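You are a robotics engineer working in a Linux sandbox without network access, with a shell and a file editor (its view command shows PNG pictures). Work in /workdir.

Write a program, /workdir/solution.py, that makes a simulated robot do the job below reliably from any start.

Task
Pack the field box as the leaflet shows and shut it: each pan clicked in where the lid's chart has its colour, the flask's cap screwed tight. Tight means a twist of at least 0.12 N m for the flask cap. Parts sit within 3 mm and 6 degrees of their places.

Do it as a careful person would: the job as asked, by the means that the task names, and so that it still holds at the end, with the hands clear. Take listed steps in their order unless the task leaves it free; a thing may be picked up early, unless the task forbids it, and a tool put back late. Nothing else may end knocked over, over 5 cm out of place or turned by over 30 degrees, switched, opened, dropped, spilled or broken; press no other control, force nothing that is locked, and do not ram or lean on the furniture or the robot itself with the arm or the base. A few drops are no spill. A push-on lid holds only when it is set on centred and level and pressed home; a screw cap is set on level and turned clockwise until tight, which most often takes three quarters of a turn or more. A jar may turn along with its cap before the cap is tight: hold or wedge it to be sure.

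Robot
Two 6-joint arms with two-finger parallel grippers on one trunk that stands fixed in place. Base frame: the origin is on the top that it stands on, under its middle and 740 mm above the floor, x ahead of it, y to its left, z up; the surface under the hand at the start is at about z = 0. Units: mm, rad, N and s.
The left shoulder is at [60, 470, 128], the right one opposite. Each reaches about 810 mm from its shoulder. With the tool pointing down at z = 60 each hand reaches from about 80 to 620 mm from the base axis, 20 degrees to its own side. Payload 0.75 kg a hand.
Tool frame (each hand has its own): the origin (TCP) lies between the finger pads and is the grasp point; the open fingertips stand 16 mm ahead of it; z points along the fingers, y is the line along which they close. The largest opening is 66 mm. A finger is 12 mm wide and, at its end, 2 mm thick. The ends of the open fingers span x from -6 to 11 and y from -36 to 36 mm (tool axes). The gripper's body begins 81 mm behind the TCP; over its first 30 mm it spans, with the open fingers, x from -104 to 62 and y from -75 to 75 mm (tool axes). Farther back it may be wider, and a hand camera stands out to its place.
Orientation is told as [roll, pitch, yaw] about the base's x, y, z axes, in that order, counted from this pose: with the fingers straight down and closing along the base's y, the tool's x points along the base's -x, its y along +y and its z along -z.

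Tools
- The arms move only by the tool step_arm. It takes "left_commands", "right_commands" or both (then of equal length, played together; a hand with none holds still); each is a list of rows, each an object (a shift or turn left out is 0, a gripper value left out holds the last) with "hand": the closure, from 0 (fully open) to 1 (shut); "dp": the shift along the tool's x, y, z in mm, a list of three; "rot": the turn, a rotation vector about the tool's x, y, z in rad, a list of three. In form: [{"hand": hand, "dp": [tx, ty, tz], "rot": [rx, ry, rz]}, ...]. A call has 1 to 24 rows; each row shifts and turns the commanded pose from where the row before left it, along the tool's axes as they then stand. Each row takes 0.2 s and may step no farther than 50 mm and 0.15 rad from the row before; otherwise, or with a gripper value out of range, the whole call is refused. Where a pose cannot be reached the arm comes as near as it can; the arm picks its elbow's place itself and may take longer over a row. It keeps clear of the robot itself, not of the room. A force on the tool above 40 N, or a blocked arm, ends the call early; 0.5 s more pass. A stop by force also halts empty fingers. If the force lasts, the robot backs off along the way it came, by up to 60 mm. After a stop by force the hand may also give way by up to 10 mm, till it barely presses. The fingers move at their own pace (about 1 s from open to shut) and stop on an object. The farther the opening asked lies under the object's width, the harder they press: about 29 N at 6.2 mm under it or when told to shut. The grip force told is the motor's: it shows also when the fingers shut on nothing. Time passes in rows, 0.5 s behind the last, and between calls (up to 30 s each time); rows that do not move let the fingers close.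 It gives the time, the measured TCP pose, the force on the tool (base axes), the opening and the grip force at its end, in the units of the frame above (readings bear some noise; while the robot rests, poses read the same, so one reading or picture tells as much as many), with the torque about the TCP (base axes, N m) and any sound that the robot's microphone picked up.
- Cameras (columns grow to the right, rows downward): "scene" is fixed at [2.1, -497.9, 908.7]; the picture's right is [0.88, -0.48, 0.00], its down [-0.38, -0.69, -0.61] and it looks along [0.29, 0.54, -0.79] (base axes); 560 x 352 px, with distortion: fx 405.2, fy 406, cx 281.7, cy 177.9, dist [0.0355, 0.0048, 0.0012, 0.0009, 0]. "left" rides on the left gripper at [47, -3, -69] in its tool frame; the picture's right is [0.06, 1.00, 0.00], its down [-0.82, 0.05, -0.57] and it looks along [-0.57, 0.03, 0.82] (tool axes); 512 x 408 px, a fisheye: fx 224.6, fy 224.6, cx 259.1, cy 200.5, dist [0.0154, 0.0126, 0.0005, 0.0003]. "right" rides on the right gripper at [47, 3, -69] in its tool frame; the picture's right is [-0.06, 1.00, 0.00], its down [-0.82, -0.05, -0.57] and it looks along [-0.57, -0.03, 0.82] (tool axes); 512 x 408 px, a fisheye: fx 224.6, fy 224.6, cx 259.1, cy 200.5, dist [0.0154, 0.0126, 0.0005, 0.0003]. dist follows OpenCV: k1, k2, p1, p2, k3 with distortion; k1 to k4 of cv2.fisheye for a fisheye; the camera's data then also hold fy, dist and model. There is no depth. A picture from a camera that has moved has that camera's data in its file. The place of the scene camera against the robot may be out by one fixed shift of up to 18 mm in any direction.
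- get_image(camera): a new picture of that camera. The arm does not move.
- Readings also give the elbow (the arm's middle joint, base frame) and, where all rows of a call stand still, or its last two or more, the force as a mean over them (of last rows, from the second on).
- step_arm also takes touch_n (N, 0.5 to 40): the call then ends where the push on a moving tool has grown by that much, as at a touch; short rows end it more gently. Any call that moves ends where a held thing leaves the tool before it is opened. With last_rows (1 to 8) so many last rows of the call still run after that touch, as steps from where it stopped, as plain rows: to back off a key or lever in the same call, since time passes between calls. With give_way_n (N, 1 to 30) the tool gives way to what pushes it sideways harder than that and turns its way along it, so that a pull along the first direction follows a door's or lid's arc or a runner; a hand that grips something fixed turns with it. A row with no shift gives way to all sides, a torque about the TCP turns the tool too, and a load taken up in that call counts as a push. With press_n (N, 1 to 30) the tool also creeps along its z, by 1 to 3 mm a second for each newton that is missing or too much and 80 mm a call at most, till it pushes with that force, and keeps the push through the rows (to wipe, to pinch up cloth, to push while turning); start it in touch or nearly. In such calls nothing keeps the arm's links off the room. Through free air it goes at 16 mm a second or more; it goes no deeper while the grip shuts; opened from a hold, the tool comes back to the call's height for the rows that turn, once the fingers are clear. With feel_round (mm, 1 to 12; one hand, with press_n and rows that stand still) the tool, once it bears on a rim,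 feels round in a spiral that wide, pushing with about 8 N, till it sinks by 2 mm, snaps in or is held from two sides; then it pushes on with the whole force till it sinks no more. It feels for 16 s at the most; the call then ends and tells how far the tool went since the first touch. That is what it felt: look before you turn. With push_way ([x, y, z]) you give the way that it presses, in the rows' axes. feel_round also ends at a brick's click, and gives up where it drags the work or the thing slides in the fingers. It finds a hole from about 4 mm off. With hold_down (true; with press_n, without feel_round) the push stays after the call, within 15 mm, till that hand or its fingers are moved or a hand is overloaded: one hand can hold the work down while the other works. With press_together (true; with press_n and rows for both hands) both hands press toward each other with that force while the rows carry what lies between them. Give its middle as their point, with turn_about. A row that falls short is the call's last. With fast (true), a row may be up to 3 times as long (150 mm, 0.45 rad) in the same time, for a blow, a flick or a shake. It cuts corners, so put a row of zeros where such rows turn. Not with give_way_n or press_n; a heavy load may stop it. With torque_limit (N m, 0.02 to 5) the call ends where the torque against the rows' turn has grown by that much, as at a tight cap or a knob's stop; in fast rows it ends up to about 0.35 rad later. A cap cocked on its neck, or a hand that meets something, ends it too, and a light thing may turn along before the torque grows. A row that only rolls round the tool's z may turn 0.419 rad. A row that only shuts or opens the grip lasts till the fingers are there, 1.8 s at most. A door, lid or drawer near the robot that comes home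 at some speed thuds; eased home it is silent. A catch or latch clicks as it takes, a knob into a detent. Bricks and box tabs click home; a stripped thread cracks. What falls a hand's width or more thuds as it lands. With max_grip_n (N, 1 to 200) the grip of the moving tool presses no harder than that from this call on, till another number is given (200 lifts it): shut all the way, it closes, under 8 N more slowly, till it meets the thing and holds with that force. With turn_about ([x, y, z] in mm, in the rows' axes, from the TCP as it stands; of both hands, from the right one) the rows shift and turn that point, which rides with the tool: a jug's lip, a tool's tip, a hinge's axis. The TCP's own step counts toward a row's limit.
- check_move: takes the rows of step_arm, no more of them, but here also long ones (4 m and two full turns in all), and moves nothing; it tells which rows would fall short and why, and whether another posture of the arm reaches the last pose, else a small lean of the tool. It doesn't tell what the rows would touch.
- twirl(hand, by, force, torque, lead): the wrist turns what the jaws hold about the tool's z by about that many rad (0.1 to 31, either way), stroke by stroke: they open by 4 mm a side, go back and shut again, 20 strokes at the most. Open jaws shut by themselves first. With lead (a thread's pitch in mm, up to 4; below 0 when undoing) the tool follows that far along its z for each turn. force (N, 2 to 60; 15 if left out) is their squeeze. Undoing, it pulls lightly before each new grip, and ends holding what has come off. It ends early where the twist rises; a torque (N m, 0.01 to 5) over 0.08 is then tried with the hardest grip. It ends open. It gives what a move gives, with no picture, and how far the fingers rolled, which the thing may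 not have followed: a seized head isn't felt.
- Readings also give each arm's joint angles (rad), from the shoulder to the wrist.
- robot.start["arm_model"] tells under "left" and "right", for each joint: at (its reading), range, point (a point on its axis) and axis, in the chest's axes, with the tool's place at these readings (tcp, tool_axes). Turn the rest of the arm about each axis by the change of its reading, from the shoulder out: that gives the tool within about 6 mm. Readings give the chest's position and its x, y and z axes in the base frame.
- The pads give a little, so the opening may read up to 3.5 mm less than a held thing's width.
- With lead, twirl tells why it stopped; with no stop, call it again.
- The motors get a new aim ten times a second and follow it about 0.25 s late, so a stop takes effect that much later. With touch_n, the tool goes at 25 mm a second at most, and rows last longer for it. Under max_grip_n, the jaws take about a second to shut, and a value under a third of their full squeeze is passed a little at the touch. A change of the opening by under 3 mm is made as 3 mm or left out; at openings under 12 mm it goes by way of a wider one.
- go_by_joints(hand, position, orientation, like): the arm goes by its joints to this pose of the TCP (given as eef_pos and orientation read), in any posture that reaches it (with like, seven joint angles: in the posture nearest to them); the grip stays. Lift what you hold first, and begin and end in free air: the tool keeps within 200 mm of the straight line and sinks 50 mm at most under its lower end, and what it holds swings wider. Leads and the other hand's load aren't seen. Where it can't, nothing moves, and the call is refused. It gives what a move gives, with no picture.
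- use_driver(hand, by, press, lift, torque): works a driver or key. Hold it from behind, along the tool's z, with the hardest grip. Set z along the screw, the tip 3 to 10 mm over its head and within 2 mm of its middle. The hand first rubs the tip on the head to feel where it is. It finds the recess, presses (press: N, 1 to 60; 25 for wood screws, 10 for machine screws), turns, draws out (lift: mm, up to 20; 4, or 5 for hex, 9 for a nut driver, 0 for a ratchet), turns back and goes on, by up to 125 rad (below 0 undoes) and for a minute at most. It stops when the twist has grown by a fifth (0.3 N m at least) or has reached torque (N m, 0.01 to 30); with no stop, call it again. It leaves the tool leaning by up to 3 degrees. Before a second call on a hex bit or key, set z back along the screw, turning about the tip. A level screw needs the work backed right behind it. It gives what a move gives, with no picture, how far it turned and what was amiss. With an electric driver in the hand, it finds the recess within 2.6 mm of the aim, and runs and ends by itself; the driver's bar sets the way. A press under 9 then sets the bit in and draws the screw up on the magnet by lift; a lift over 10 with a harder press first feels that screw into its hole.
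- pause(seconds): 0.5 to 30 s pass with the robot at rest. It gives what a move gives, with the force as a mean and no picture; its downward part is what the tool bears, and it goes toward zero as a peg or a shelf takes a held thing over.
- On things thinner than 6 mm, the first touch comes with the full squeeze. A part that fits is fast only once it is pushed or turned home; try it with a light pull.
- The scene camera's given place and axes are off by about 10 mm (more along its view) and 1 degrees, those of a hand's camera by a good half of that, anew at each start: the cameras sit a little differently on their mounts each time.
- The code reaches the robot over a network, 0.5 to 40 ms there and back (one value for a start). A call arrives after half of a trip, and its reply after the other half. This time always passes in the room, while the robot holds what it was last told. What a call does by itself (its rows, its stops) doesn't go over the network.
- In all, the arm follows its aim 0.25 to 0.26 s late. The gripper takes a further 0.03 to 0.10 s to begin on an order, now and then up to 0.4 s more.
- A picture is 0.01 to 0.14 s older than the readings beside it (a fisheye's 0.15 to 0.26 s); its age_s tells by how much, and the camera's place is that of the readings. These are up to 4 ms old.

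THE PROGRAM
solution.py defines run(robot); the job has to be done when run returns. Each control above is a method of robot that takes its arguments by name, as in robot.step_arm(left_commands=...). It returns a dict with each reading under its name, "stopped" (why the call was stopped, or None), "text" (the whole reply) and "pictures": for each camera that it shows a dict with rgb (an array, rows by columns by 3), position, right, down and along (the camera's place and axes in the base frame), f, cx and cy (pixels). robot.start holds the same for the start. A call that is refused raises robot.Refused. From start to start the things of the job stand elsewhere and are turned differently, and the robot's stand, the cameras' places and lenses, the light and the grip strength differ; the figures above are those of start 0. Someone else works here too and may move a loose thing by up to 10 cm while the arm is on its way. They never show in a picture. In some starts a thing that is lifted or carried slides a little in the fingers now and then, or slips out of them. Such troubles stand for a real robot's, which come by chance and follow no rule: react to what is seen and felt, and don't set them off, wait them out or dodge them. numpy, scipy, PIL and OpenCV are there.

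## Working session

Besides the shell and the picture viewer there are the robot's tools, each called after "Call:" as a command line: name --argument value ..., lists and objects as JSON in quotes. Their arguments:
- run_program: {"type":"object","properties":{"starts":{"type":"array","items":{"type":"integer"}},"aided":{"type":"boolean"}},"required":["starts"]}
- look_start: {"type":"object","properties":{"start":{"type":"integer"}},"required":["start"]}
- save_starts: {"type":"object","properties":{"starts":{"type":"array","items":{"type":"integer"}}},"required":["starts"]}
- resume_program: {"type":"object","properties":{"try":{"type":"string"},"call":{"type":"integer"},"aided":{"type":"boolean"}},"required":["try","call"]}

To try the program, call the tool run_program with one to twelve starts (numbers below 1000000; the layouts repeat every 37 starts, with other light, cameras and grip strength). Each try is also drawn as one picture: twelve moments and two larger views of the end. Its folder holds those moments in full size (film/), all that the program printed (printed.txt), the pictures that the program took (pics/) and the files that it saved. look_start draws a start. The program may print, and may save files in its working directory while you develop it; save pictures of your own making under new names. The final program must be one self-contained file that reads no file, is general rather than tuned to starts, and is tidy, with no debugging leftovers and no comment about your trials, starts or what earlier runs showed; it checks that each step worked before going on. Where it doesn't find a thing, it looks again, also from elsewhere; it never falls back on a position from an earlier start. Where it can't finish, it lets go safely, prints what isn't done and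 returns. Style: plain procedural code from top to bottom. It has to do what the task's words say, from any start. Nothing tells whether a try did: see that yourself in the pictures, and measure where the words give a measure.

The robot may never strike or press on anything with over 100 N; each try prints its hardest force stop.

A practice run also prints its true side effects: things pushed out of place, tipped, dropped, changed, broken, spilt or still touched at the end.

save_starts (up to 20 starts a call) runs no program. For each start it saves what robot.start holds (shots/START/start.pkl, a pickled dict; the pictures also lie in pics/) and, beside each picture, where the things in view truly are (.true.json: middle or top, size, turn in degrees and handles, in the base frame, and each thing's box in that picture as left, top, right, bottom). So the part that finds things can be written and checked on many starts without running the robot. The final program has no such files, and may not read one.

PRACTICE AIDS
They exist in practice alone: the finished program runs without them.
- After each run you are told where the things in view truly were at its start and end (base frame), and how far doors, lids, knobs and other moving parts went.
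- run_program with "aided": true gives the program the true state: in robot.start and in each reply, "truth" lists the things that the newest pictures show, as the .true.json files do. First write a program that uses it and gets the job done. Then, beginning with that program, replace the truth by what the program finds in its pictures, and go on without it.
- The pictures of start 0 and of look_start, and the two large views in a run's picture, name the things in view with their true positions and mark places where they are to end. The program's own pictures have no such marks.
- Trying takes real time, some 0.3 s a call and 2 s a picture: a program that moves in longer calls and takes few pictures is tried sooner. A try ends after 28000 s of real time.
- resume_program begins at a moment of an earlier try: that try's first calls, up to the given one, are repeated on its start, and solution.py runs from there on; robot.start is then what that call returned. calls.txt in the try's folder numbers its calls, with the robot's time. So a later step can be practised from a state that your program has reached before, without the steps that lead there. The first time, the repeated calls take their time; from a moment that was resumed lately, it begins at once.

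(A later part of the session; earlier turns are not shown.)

```bash
cd /workdir; ls; ls runs | tail -8; wc -l src/*.py; cat dev.py
```

```text
base0.py
base1.py
dev.py
devlog.py
ed.py
ends
exp1.py
exp2.py
exp3.py
exp4.py
exp5.py
exp6.py
exp7.py
exp8.py
exp9.py
fin.sh
final_050.py
geo.py
kin.py
lg.sh
lib0.py
log.txt
mk.sh
mot.py
motion.pkl
pics
plancheck.py
res.py
runs
sheet.py
shots
sm.sh
solution.py
src
src_036
src_038
src_040
src_044
src_045
src_047
src_048
src_052
src_053
start0
state.py
tmp
why.py
052_start65
053_start102
053_start42
053_start77
054_start11
054_start42
054_start64
054_start72
   297 src/a_math.py
   225 src/a_parts.py
   456 src/b_vision.py
   284 src/c_plan.py
   223 src/d_motion.py
   140 src/e_survey.py
   304 src/f_handle.py
   156 src/g_close.py
   125 src/h_job.py
  2210 total
import sys,pickle,glob,time,types
for f in sorted(glob.glob('src/[a-h]_*.py')): exec(compile(open(f).read(),f,'exec'))
from sheet import sheet,plot
np.set_printoptions(precision=2,suppress=True,linewidth=200)
ld=lambda f:pickle.load(open(f,'rb'))
def lv(f):
    d=ld(f); v=view_of(d['hand'],d['pic'],d['r']); v['truth']=d.get('truth'); v['r']=d['r']; return v
def fresh(n):
    st=ld(f'shots/{n%37}/start.pkl'); W.clear()
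    W.update(robot=types.SimpleNamespace(start=st),reply=st,state=np.zeros(21),spread=np.diag(np.r_[ARM_SPREAD,ARM_SPREAD,1,1,1]**2),left={"held":None,"shy":0},right={"held":None,"shy":0},lid=None,boxed={},loose={},trays=[],rests=None,hints={},wrong={},fallen=set(),failed={},sounds=[],chance=np.random.default_rng(0),seats={n:p["seat"] for n,p in PARTS.items()})
    return st
def draw(v,sets,k=2,gam=0.7):
    im=(255*(cv2.resize(v['rgb'],None,fx=k,fy=k,interpolation=cv2.INTER_CUBIC).clip(0,255)/255)**gam).astype(np.uint8)
    for i,P in enumerate(sets):
        for q in P: cv2.circle(im,tuple(int(a) for a in (q+.5)*k),globals().get("R",1),[(255,0,0),(0,255,0),(0,90,255),(255,255,0)][i%4],-1)
    return im
def note(*a): print(*a)
def lw(run,n,k=0):
    import glob as g
    dr=sorted(g.glob('runs/%03d_*'%run))[k]; d=ld(f'{dr}/V_{n}.pkl'); W.clear(); W.update(rests=None,hints={},wrong={},fallen=set(),chance=np.random.default_rng(0)); W.update(d["W"]); W['reply']=d['r']; [W[h].setdefault('shy',0) for h in HANDS]
    v=view_of(d['hand'],d['pic'],d['r']); v['truth']=d.get('truth'); return v
def px(v,T,marks): return project(v['lens'],apply(inv(camera_in(v))@T,marks[:,:3]))
def save(ims,out='tmp/o.png'):
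    from PIL import Image
    Image.fromarray(np.hstack(ims) if isinstance(ims,list) else ims).save(out)
DEG=[1,1,1,57.3,57.3,57.3]
def truth(name): return None
def tilt_of(T): return np.arccos(np.clip(abs(T[2, 2]), 0, 1))
```

```bash
cd /workdir; cat src/a_math.py src/a_parts.py
```

```text
"""Pack the field box as its leaflet shows and shut it.

Lengths are in mm and angles in rad. A pose is a 4x4 matrix. The box's frame has
its origin on the table under the box's middle, x to the right as seen from the
front and y toward the hinge. A part's frame has its origin under the part's
middle and x along its length.
"""
import contextlib
import functools
import itertools
import operator

import cv2
import numpy as np
from scipy.ndimage import gaussian_filter1d, map_coordinates
from scipy.optimize import linear_sum_assignment
from scipy.spatial.transform import Rotation

inv = np.linalg.inv
norm = np.linalg.norm
first = operator.itemgetter(0)
PI = np.pi
HANDS = ("left", "right")

# Everything that the program learns while it runs.
W = {}


class Trouble(Exception):
    """A step did not work."""


class Defeat(Exception):
    """A step did not work in any of its tries."""


# ---------------------------------------------------------------- geometry

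def rot_x(a):
    c, s = np.cos(a), np.sin(a)
    return np.array([[1, 0, 0], [0, c, -s], [0, s, c]])


def rot_y(a):
    c, s = np.cos(a), np.sin(a)
    return np.array([[c, 0, s], [0, 1, 0], [-s, 0, c]])


def rot_z(a):
    c, s = np.cos(a), np.sin(a)
    return np.array([[c, -s, 0], [s, c, 0], [0, 0, 1]])


def pose(R=None, t=(0, 0, 0)):
    T = np.eye(4)
    if R is not None:
        T[:3, :3] = R
    T[:3, 3] = t
    return T


def flat(x, y, yaw, z=0.0):
    return pose(rot_z(yaw), (x, y, z))


def turn_of(R):
    return Rotation.from_matrix(R).as_rotvec()


def turned(v):
    return cv2.Rodrigues(np.asarray(v, float))[0]


def from_vector(x):
    return pose(turned(x[3:6]), x[:3])


def to_vector(T):
    return np.r_[T[:3, 3], turn_of(T[:3, :3])]


def apply(T, points):
    return np.asarray(points, float) @ T[:3, :3].T + T[:3, 3]


def shifted(T, d):
    return pose(T[:3, :3], T[:3, 3] + d)


def raised(T, dz):
    return shifted(T, np.array([0, 0, dz]))


def yaw_of(T):
    return np.arctan2(T[1, 0], T[0, 0])


def wrap(a, period=2 * PI):
    return (a + period / 2) % period - period / 2


def unit(v):
    return v / (norm(v, axis=-1, keepdims=True) + 1e-12)


def solve(residuals, x, prior, scale, rounds=4):
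    """Robust Gauss-Newton fit. `prior` holds the spreads of x about zero.

    Returns x and its information matrix without the prior.
    """
    x = np.array(x, float)
    prior = np.asarray(prior, float)
    for _ in range(rounds):
        r = residuals(x)
        J = np.stack([(residuals(x + d) - r) / d.sum() for d in np.diag(prior * 1e-4)], 1)
        weight = 1 / (scale ** 2 + r ** 2)
        info = J.T @ (J * weight[:, None])
        x -= np.linalg.solve(info + np.diag(prior ** -2), J.T @ (r * weight) + x / prior ** 2)
    return x, info


# -------------------------------------------------------------- kinematics

SHOULDER = {"left": np.array([60, 470, 127.9]), "right": np.array([60, -470, 127.9])}
DOWN = np.diag([-1.0, 1, -1])
UPPER_ARM, CRANK = np.hypot(59.55, 300), np.arctan2(59.55, 300)
FOREARM, WRIST_TO_TCP, TCP_TO_TIP = 300.0, 199.7, 16.0
TIP = pose(t=(0, 0, TCP_TO_TIP))
JOINT_LOW = np.array([-2.9, -1.7, 0.36, -2.6, 0.25, -2.9])
JOINT_HIGH = np.array([2.9, 1.18, 3.0, 2.6, 2.1, 2.9])


def arm_points(shoulder, q):
    """The elbow, the wrist and the pose of the fingertips' middle."""
    R = rot_z(q[0]) @ rot_y(q[1])
    elbow = shoulder + R @ [59.55, 0, 300]
    R = R @ rot_y(q[2])
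    wrist = elbow + R[:, 2] * FOREARM
    R = R @ rot_z(q[3]) @ rot_y(q[4]) @ rot_z(q[5])
    return elbow, wrist, pose(R, wrist + R[:, 2] * (WRIST_TO_TCP + TCP_TO_TIP))


def forward(shoulder, q):
    return arm_points(shoulder, q)[2]


def backward(shoulder, T):
    """The joint angles, elbow up, that put the fingertips at T."""
    w = T[:3, 3] - (WRIST_TO_TCP + TCP_TO_TIP) * T[:3, 2] - shoulder
    swing = np.arctan2(w[1], w[0])
    cosine = (w @ w - UPPER_ARM ** 2 - FOREARM ** 2) / (2 * UPPER_ARM * FOREARM)
    bend = np.arccos(np.clip(cosine, -1, 1))
    lean = np.arctan2(np.hypot(w[0], w[1]), w[2]) - np.arctan2(
        FOREARM * np.sin(bend), UPPER_ARM + FOREARM * np.cos(bend))
    M = (rot_z(swing) @ rot_y(lean + bend)).T @ T[:3, :3]
    return np.array([swing, lean - CRANK, bend + CRANK, np.arctan2(M[1, 2], M[0, 2]),
                     np.arccos(np.clip(M[2, 2], -1, 1)), np.arctan2(M[2, 1], -M[2, 0])])


def read_pose(hand, reply):
    R = Rotation.from_euler("xyz", reply[hand + "_orientation"]).as_matrix() @ DOWN
    return pose(R, reply[hand + "_eef_pos"]) @ TIP


def read_joints(hand, reply):
    return backward(SHOULDER[hand], read_pose(hand, reply))


# W["state"] holds what the pictures have taught: for each arm its true joint angles
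# minus their readings and the shift of its shoulder, then the box's x, y and yaw.
ARM_SPREAD = [0.025, 0.02, 0.025, 0.05, 0.04, 0.05, 6, 6, 2]


def offsets(hand, state=None):
    return (W["state"] if state is None else state)[9 * HANDS.index(hand):][:6]


def shoulder_of(hand, state=None):
    return SHOULDER[hand] + (W["state"] if state is None else state)[9 * HANDS.index(hand) + 6:][:3]


def box_pose(state=None):
    return flat(*(W["state"] if state is None else state)[18:])


def pose_at(hand, q):
    return forward(shoulder_of(hand), q)


def joints_for(hand, T):
    return backward(shoulder_of(hand), T)


def joints(hand):
    return read_joints(hand, W["reply"]) + offsets(hand)


def tips(hand):
    return pose_at(hand, joints(hand))


# ----------------------------------------------------------------- cameras

def project(lens, points):
    """Pixels of points given in a fisheye camera's frame."""
    k = lens["dist"]
    x, y, z = points[..., 0], points[..., 1], points[..., 2]
    r = np.hypot(x, y) + 1e-9
    a = np.arctan2(r, z)
    s = a * a
    gain = a * (1 + s * (k[0] + s * (k[1] + s * (k[2] + s * k[3])))) / r
    return np.stack([lens["cx"] + lens["f"] * gain * x, lens["cy"] + lens["fy"] * gain * y], -1)


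def sample(image, pixels):
    """Bilinear samples of a float image at an array of pixels."""
    at = [pixels[..., 1], pixels[..., 0]]
    if image.ndim == 2:
        return map_coordinates(image, at, order=1, mode="nearest")
    return np.stack([sample(image[..., c], pixels) for c in range(image.shape[2])], -1)


def along(a, b, count):
    """Marks spread over a line. A mark is a point and the line's direction there."""
    a, b = np.array(a, float), np.array(b, float)
    points = a + (b - a) * ((np.arange(count) + 0.5) / count)[:, None]
    return np.c_[points, np.tile(unit(b - a), (count, 1))]


def outline(x0, x1, y0, y1, z, spacing, corner=2.0):
    """Marks on a level rectangle, anticlockwise."""
    marks = []
    corners = np.array([[x0, y0, z], [x1, y0, z], [x1, y1, z], [x0, y1, z]], float)
    for a, b in zip(corners, np.roll(corners, -1, 0)):
        inset = corner * unit(b - a)
        marks.append(along(a + inset, b - inset, max(2, int(norm(b - a) / spacing))))
    return np.vstack(marks)


def ring(x, y, z, radius, count):
    """Marks on a level circle, anticlockwise."""
    a = np.arange(count) * 2 * PI / count
    return np.c_[x + radius * np.cos(a), y + radius * np.sin(a), 0 * a + z, -np.sin(a), np.cos(a), 0 * a]


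def silhouette(points, eye, spacing=3.0):
    """Marks on the outline that a convex body shows to the eye, anticlockwise."""
    axis = unit(points.mean(0) - eye)
    right = unit(np.cross(axis, np.eye(3)[abs(axis).argmin()]))
    seen = (points - eye) @ np.c_[right, np.cross(axis, right), axis]
    hull = points[cv2.convexHull((seen[:, :2] / seen[:, 2:]).astype(np.float32),
                                 clockwise=True, returnPoints=False)[:, 0]]
    edges = np.roll(hull, -1, 0) - hull
    ends = np.cumsum(norm(edges, axis=1))
    way = np.arange(spacing / 2, ends[-1], spacing)
    k = np.searchsorted(ends, way)
    return np.c_[hull[k] + edges[k] - unit(edges[k]) * (ends[k] - way)[:, None], unit(edges[k])]


def moved(T, marks):
    return np.c_[apply(T, marks[:, :3]), marks[:, 3:] @ T[:3, :3].T]


def line_pixels(lens, marks):
    """Pixels of marks given in the camera's frame, and the normals to their right."""
    pixels = project(lens, marks[:, :3])
    d = unit(project(lens, marks[:, :3] + 0.3 * marks[:, 3:]) - pixels)
    return pixels, np.c_[-d[:, 1], d[:, 0]]


def line_errors(lens, marks, found):
    pixels, normals = line_pixels(lens, marks)
    return ((found - pixels) * normals).sum(1)


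def trace(lens, image, marks, reach, ridge=False):
    """Looks up to `reach` mm to either side of each mark for a bright ridge or a rising edge.

    Returns the pixels found and their contrast.
    """
    pixels, normals = line_pixels(lens, marks)
    scale = lens["f"] / norm(marks[:, :3], axis=1, keepdims=True)
    across, lengthwise = normals * scale, normals[:, ::-1] * [1, -1] * scale
    steps = np.arange(-reach - 4, reach + 4.01, 0.2)
    line = pixels[:, None] + steps[None, :, None] * across[:, None]
    profile = np.mean([sample(image, line + s * lengthwise[:, None]) for s in (-2, -1, 0, 1, 2)], 0)
    sigma = 5 * max(1.1 if ridge else 0.4, 1 / np.median(scale))
    if ridge:
        response = -gaussian_filter1d(profile - profile.mean(1, keepdims=True), sigma, order=2) * sigma ** 2
    else:
        response = gaussian_filter1d(profile, sigma, order=1) * sigma
    before, middle, after = response[:, :-2], response[:, 1:-1], response[:, 2:]
    peak = (middle >= before) & (middle > after) & (abs(steps[1:-1]) <= reach)
    k = np.where(peak, middle, -np.inf).argmax(1)
    a, b, c = (r[np.arange(len(k)), k] for r in (before, middle, after))
    offset = steps[k + 1] + 0.1 * np.clip((a - c) / (a - 2 * b + c - 1e-9), -1, 1)
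    return pixels + offset[:, None] * across, np.where(peak.any(1), b, 0)


# -------------------------------------------------------------- the things

def grid(x0, x1, y0, y1, z0=0, z1=0, spacing=1.0):
    """Points that fill a block."""
    axes = [np.linspace(a, b, int(np.ceil((b - a) / spacing)) + 1) for a, b in ((x0, x1), (y0, y1), (z0, z1))]
    return np.stack(np.meshgrid(*axes), -1).reshape(-1, 3)


def rounded_block(length, width, height, radius):
    ball = unit(grid(-1, 1, -1, 1, -1, 1, 0.7)) * radius
    corners = np.array(list(itertools.product((-1, 1), repeat=3))) * (np.array([length, width, height]) / 2 - radius)
    return (corners[:, None] + ball).reshape(-1, 3) + [0, 0, height / 2]


def rod(sections, z):
    """A round body along x, from (x, radius) sections."""
    return np.vstack([ring(0, 0, x, radius, 24)[:, [2, 0, 1]] + [0, 0, z] for x, radius in sections])


def blob(length, width, x=0.0, gap=2.0):
    """A pattern: points inside a rectangle, and points round it."""
    around = grid(-length / 2 - gap - 5, length / 2 + gap + 5, -width / 2 - gap - 5, width / 2 + gap + 5)
    around = around[(abs(around[:, :2]) > [length / 2 + gap, width / 2 + gap]).any(1)]
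    return grid(1 - length / 2, length / 2 - 1, 1 - width / 2, width / 2 - 1) + [x, 0, 0], around + [x, 0, 0]


def lines(marks):
    """Points all along the lines that marks stand for."""
    return np.vstack([marks[:, :3] + k * marks[:, 3:] for k in range(-4, 5)])


def sides(a, b, count):
    """Marks on a line and on its mirror image across the x axis."""
    mirror = np.array([1, -1, 1])
    return np.vstack([along(a, b, count), along(mirror * b, mirror * a, count)])


def tube_ring(x, width, height):
    """Marks round the tube, which lies with its cap a little up."""
    points = apply(pose(rot_y(-0.12), (0, 0, 6.2)), ring(0, 0, 0, 1, 24)[:, [2, 0, 1]] * [0, width, height] + [x, 0, 0])
    return np.c_[points, unit(np.roll(points, -1, 0) - np.roll(points, 1, 0))]


def rib_marks():
    """The middle lines of the ribs round the box's sockets."""
    marks = []
    edges = np.array([-112.8, -86.7, -59.7, -32.7, -5.7, 20.4])
    for near, far in ((22.6, 57.7), (-27.7, 7.4)):
        marks += [along((x, near + 3, 7), (x, far - 3, 7), 4) for x in edges]
        marks += [along((a + 3, y, 7), (b - 3, y, 7), 3) for a, b in zip(edges, edges[1:]) for y in (near, far)]
    for socket in ((42.9, 69.2, -13.4, 65.6, 8.5), (84.1, 124.4, -28.5, 3.9, 8.5),
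                   (62.9, 107.1, -65.3, -43.3, 8.3), (81.1, 127.9, 18.9, 65.7, 11)):
        marks.append(outline(*socket, 8, 3))
    return np.vstack(marks)


BACKWARD = np.array([1, 1, 1, -1, -1, -1])
RIBS = rib_marks()
WALL_FEET = outline(-130.3, 130.3, -70, 70, 5, 10, 4) * BACKWARD
WELL_RIMS = np.vstack([outline(-65, 65, -25, 25, 11, 6, 3)] + [along((x, -22, 11), (x, 22, 11), 8) for x in (-22, 22)])
WELL_WALLS = np.vstack([outline(x - 18.5, x + 18.5, -22.5, 22.5, 11, 6, 3) for x in (-44, 0, 44)])
WELL_ENDS = np.vstack([along((x + 20 * s, -21 * s, 11), (x + 20 * s, 21 * s, 11), 7)
                       for x in (-44, 0, 44) for s in (1, -1)])
TUBE = [tube_ring(*size) for size in ((-28, 10.65, 2.4), (5.9, 8.8, 5.8), (13.8, 7.85, 5.9),
                                      (22.6, 6.6, 6.6), (22.6, 5.5, 5.5), (35.5, 5.5, 5.5))]
FLOOR, TRAY_FLOOR, LID_OPEN = 5.0, 4.0, np.radians(107.4)
TRAY_HALF = np.array([134, 124])
PAN_SOCKETS = [flat(-100.2 + 27 * i, y, PI / 2, FLOOR) for y in (40.15, -10.15) for i in range(5)]
CHART = np.array([[-88.4 + 44.2 * i, y, 27.1] for y in (-101.35, -48.75) for i in range(5)])
PATCHES = np.vstack([outline(x - 15.45, x + 15.45, y - 19.45, y + 19.45, z, 7) for x, y, z in CHART]) * BACKWARD
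LID_DEPTH, REST_HEIGHT, CLEAR_OF_RIBS = 31.0, 8.5, 10.0
# The cap's height on the flask when it is set on and when it is tight, and its thread.
CAP_ON, CAP_DOWN, PITCH = 22.5, 18.0, 3.0

# A colour is a hue in degrees with the ranges of its saturation and of its brightness against white.
BLACK, WHITE = (None, (0, 0.17), (0, 0.52)), (None, (0, 0.17), (0.7, 9))
PAINTS = {"lemon": (55, (0.3, 1), (0.7, 9)), "tangerine": (20, (0.45, 1), (0.88, 9)),
          "vermilion": (0, (0.46, 1), (0.6, 9)), "opera": (-30, (0.25, 1), (0.6, 9)),
          "mauve": (-89, (0.28, 1), (0.3, 9)), "azure": (-132, (0.35, 1), (0.4, 9)),
          "lagoon": (-177, (0.42, 1), (0.4, 9)), "leaf green": (116, (0.33, 1), (0.3, 9)),
          "earth brown": (19, (0.25, 1), (0.25, 0.88)), "black": BLACK}
TRAY_RIM = (-135, (0.15, 1), (0.15, 1.1))

# size: length, width, height.  turns: in how many ways round it is the same.
# colour, pattern, level: what it is searched by, and at what height.  trim: further colours and patterns.
# body: a convex body of that colour.  edges, ridges: lines on it.  These are fitted.
# repeats: shifts and turns by which these nearly meet themselves.
# badge: points of another colour, which tell it from its likes and the one end from the other.
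# grips: (axis along which the fingers close, place along x, opening, cost).
# askew: further grips, with the angle by which they turn the part as they close.
# hold: the height of the fingertips above its bottom.  squeeze: the grip force.
# gauge: how far under and over its width the opening may read when it is held.
# seat: its place in the box.  entry: how far above its seat it meets the box.
# clear: the height above which the fingertips miss the ribs round its seat.
# tolerances: how far off its seat it may be let go, at the first look and after each correction.
PARTS = {name + " pan": dict(
    size=(32, 22, 13), turns=2, colour=colour, pattern=blob(29, 19), level=13,
    body=grid(-14.65, 14.65, -9.63, 9.63, 13, 13, 99),
    grips=[(0, 0, 32, 0), (1, 0, 22, 3), (1, 9, 22, 7), (1, -9, 22, 7)],
    askew=[(1, place, 22, 10, skew) for place in (6, -6) for skew in (0.4, -0.4)],
    hold=6.0, squeeze=200, seat=None, entry=3.0, tolerances=[1.6]) for name, colour in PAINTS.items()}
PANS = list(PARTS)
# Black paint shines and is like many a shadow, so its pan is also told by the light rim round it.
PAN_RIM = outline(-15.35, 15.35, -10.35, 10.35, 13, 3)
PARTS["black pan"].update(
    colour=(None, (0, 0.17), (0, 0.6)), pattern=(grid(-11.5, 11.5, -6.5, 6.5), blob(29, 19)[1]),
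    trim=[(None, (outline(-15.4, 15.4, -10.4, 10.4, 0, 1, 0)[:, :3], outline(-12, 12, -7, 7, 0, 1, 0)[:, :3]))])
PARTS.update({
    "flask": dict(
        size=(42, 42, 27), turns=4, colour=(-152, (0.25, 0.6), (0.2, 9)), pattern=blob(42, 42, gap=5), level=13,
        body=rounded_block(41.5, 41.5, 18, 2), edges=ring(0, 0, 27, 12.5, 24), grips=[(0, 0, 42, 0), (1, 0, 42, 0)],
        hold=9.0, squeeze=200, seat=flat(104.5, 42.3, 0, FLOOR), entry=6.5, clear=13.0),
    "cap": dict(
        size=(36, 36, 11), turns=12, colour=BLACK, pattern=blob(30, 30, gap=6), level=8,
        body=np.vstack([ring(0, 0, z, 17.85, 48)[:, :3] for z in (0, 11)]), grips=[(0, 0, 36, 0)],
        hold=3.5, squeeze=200, seat=None, entry=8.5, tolerances=[4]),
    "sponge": dict(
        size=(36, 28, 22), turns=2, colour=(45, (0.3, 1), (0.3, 9)), pattern=blob(36, 28, gap=6), level=13,
        body=rounded_block(35.3, 27.3, 22.5, 3), grips=[(0, 0, 36, 0), (1, 0, 28, 0)],
        hold=9.0, squeeze=8, gauge=(12, 1.5), seat=flat(104.25, -12.3, 0, FLOOR), entry=5.0),
    "tube": dict(
        size=(72, 22, 16), turns=1, colour=(-147, (0.1, 0.5), (0.15, 0.65)), level=11,
        pattern=(grid(7, 12, -5, 5), np.vstack([grid(-26, 1, -7, 7), grid(17, 22, -5, 5)])),
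        trim=[(WHITE, (grid(-25, 2, -6, 6), np.vstack([grid(7, 12, -5, 5), grid(26, 34, -3, 3)]))),
              (BLACK, (grid(26, 34, -3, 3),
                       np.vstack([grid(-25, 2, -6, 6), grid(25, 35, 9, 14), grid(25, 35, -14, -9)])))],
        repeats=[(0.6, -5, 0.25), (0.6, 5, -0.25)], badge=(grid(25, 33, -2, 2, 14.5, 14.5), BLACK),
        grips=[(1, 0, 18, 0), (1, 12, 16, 1), (1, 29, 11, 4)],
        askew=[(1, 9, 17, 7 + 2 * skew ** 2, skew) for skew in (0.5, -0.5, 0.8, -0.8, 1, -1)],
        hold=2.5, squeeze=5, gauge=(5, 3), seat=flat(56.05, 26.6, PI / 2, FLOOR), entry=6.5,
        tolerances=[1.2, 1.5, 2.2]),
    "brush": dict(
        size=(135, 11, 11), turns=1, colour=(1, (0.35, 1), (0.2, 9)), pattern=blob(104, 10, -15.5), level=14,
        body=rod([(-67.5, 3.0), (-65.5, 5.15), (32.7, 5.3), (33.7, 4.4)], 5.5),
        edges=along((33.7, -2.5, 10.3), (33.7, 2.5, 10.3), 4), repeats=[(-33.8, 0, PI)],
        badge=(grid(38, 46, -2.5, 2.5, 8, 8), (47, (0.3, 1), (0.1, 9))),
        grips=[(1, 0, 11, 0), (1, -50, 11, 1), (1, 12, 11, 0.3)],
        hold=1.5, squeeze=200, seat=flat(-45.4, -52.4, 0, 10), entry=6.0, tolerances=[1.2, 1.5, 2.2]),
    "eraser": dict(
        size=(40, 18, 16), turns=2, colour=(4, (0.18, 0.45), (0.4, 9)), pattern=blob(40, 18, gap=5), level=10,
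        body=rounded_block(40, 18, 16, 1.5), grips=[(0, 0, 40, 0), (1, 0, 18, 0)],
        hold=7.0, squeeze=15, seat=flat(85, -54.3, 0, FLOOR), entry=5.0),
    "insert": dict(
        size=(162, 52, 11), turns=2, colour=None, pattern=(lines(WELL_RIMS), lines(WELL_WALLS)), level=11,
        ridges=sides((-63, 25, 11), (63, 25, 11), 14), edges=WELL_ENDS,
        repeats=[(44, 0, 0), (-44, 0, 0)], badge=(grid(-60, 60, -18, 18, 5, 5, 6), WHITE),
        grips=[(1, 0, 52, 0), (1, 22, 52, 0.5), (1, -22, 52, 0.5)],
        hold=3.0, squeeze=200, seat=flat(-46.2, 14.6, 0, FLOOR + 13), entry=14.0),
})


def solid(name, T, x0, x1, y0, y1, z0, z1):
    low, high = np.array([x0, y0, z0], float), np.array([x1, y1, z1], float)
    return name, T @ pose(t=(low + high) / 2), (high - low) / 2


def part_solids(name, T, grown=0.0):
    x, y, z = np.array(PARTS[name]["size"]) / [2, 2, 1] + grown
    if name == "flask":
        return [solid(name, T, -x, x, -y, y, 0, z - 9), solid(name, T, -14, 14, -14, 14, 0, z)]
    return [solid(name, T, -x, x, -y, y, 0, z)]


def lid_pose(angle):
    """The lid's frame: on the hinge, with y and z as the box has them when it is shut."""
    return box_pose() @ pose(rot_x(-angle), (0, 74.5, 13))


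def lid_solids():
    T = lid_pose(W["lid"])
    return [solid("lid", T, *block) for block in (
        (-133, 133, -147, 0, 28, 31), (-133, 133, -148, -144, 0, 31), (-133, 133, -4, -1, 0, 31),
        (-133, -130, -147, 0, 0, 31), (130, 133, -147, 0, 0, 31), (-20, 20, -155, -147, 2, 14))]


def place_of(name):
    """Where a part was last seen. Parts in the box are kept in the box's frame."""
    return box_pose() @ W["boxed"][name] if name in W["boxed"] else W["loose"].get(name)


def mark_missing(name, near):
    """Notes that a part is no longer where it was, and where to look for it first."""
    W["loose"].pop(name, None)
    W["boxed"].pop(name, None)
    W["hints"][name] = np.array(near[:2])


def same_way_round(name, T, like):
    """Of the poses in which a part looks the same, the one turned most like another."""
    turns = PARTS[name]["turns"]
    return min((T @ flat(0, 0, 2 * PI * k / turns) for k in range(turns)),
               key=lambda X: abs(wrap(yaw_of(X) - yaw_of(like))))


def levelled(T):
    return flat(*T[:2, 3], yaw_of(T), T[2, 3])


def furniture():
    """The table and what stands round the work."""
    here, (x, y) = np.eye(4), TRAY_HALF
    solids = [solid("table", here, -500, 900, -900, 900, -50, 0), solid("pole", here, -60, 60, -60, 60, 0, 900),
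              solid("headroom", here, -500, 900, -900, 900, 660, 1200)]
    for base in (flat(*shoulder_of(hand)[:2], k * PI / 4) for hand in HANDS for k in range(4)):
        solids += [solid("base", base, -102, 102, -42, 42, 0, 70), solid("base", base, -74, 74, -31, 31, 0, 190)]
    for T in W["trays"]:
        solids += [solid("tray", T, *block, 0, 12) for block in (
            (-x, x, -y, 7 - y), (-x, x, y - 7, y), (-x, 7 - x, -y, y), (x - 7, x, -y, y))]
    if W["trays"]:
        corners = apply(max(W["trays"], key=lambda T: T[1, 3]), grid(-x, x, -y, y, spacing=999))
        near, far = corners.min(0), corners.max(0)
        solids += [solid("leaflet", pose(rot_y(0.52), (far[0] + 16, near[1], 0)), 0, 300, -440, 115, -50, 320),
                   solid("wall", here, -500, 900, far[1] + 140, 900, 0, 900)]
    if W["rests"] is not None:
        solids += [solid("rests", W["rests"], k - 5, k + 5, -13, 13, -REST_HEIGHT, 5) for k in (-30, 30)]
    return solids


def support(point):
    """The height of the table, tray or box at a point."""
    if W["lid"] is not None and (abs(apply(inv(box_pose()), point)[:2]) < [130, 70]).all():
        return FLOOR
    return TRAY_FLOOR * any((abs(apply(inv(T), point)[:2]) < TRAY_HALF).all() for T in W["trays"])
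```

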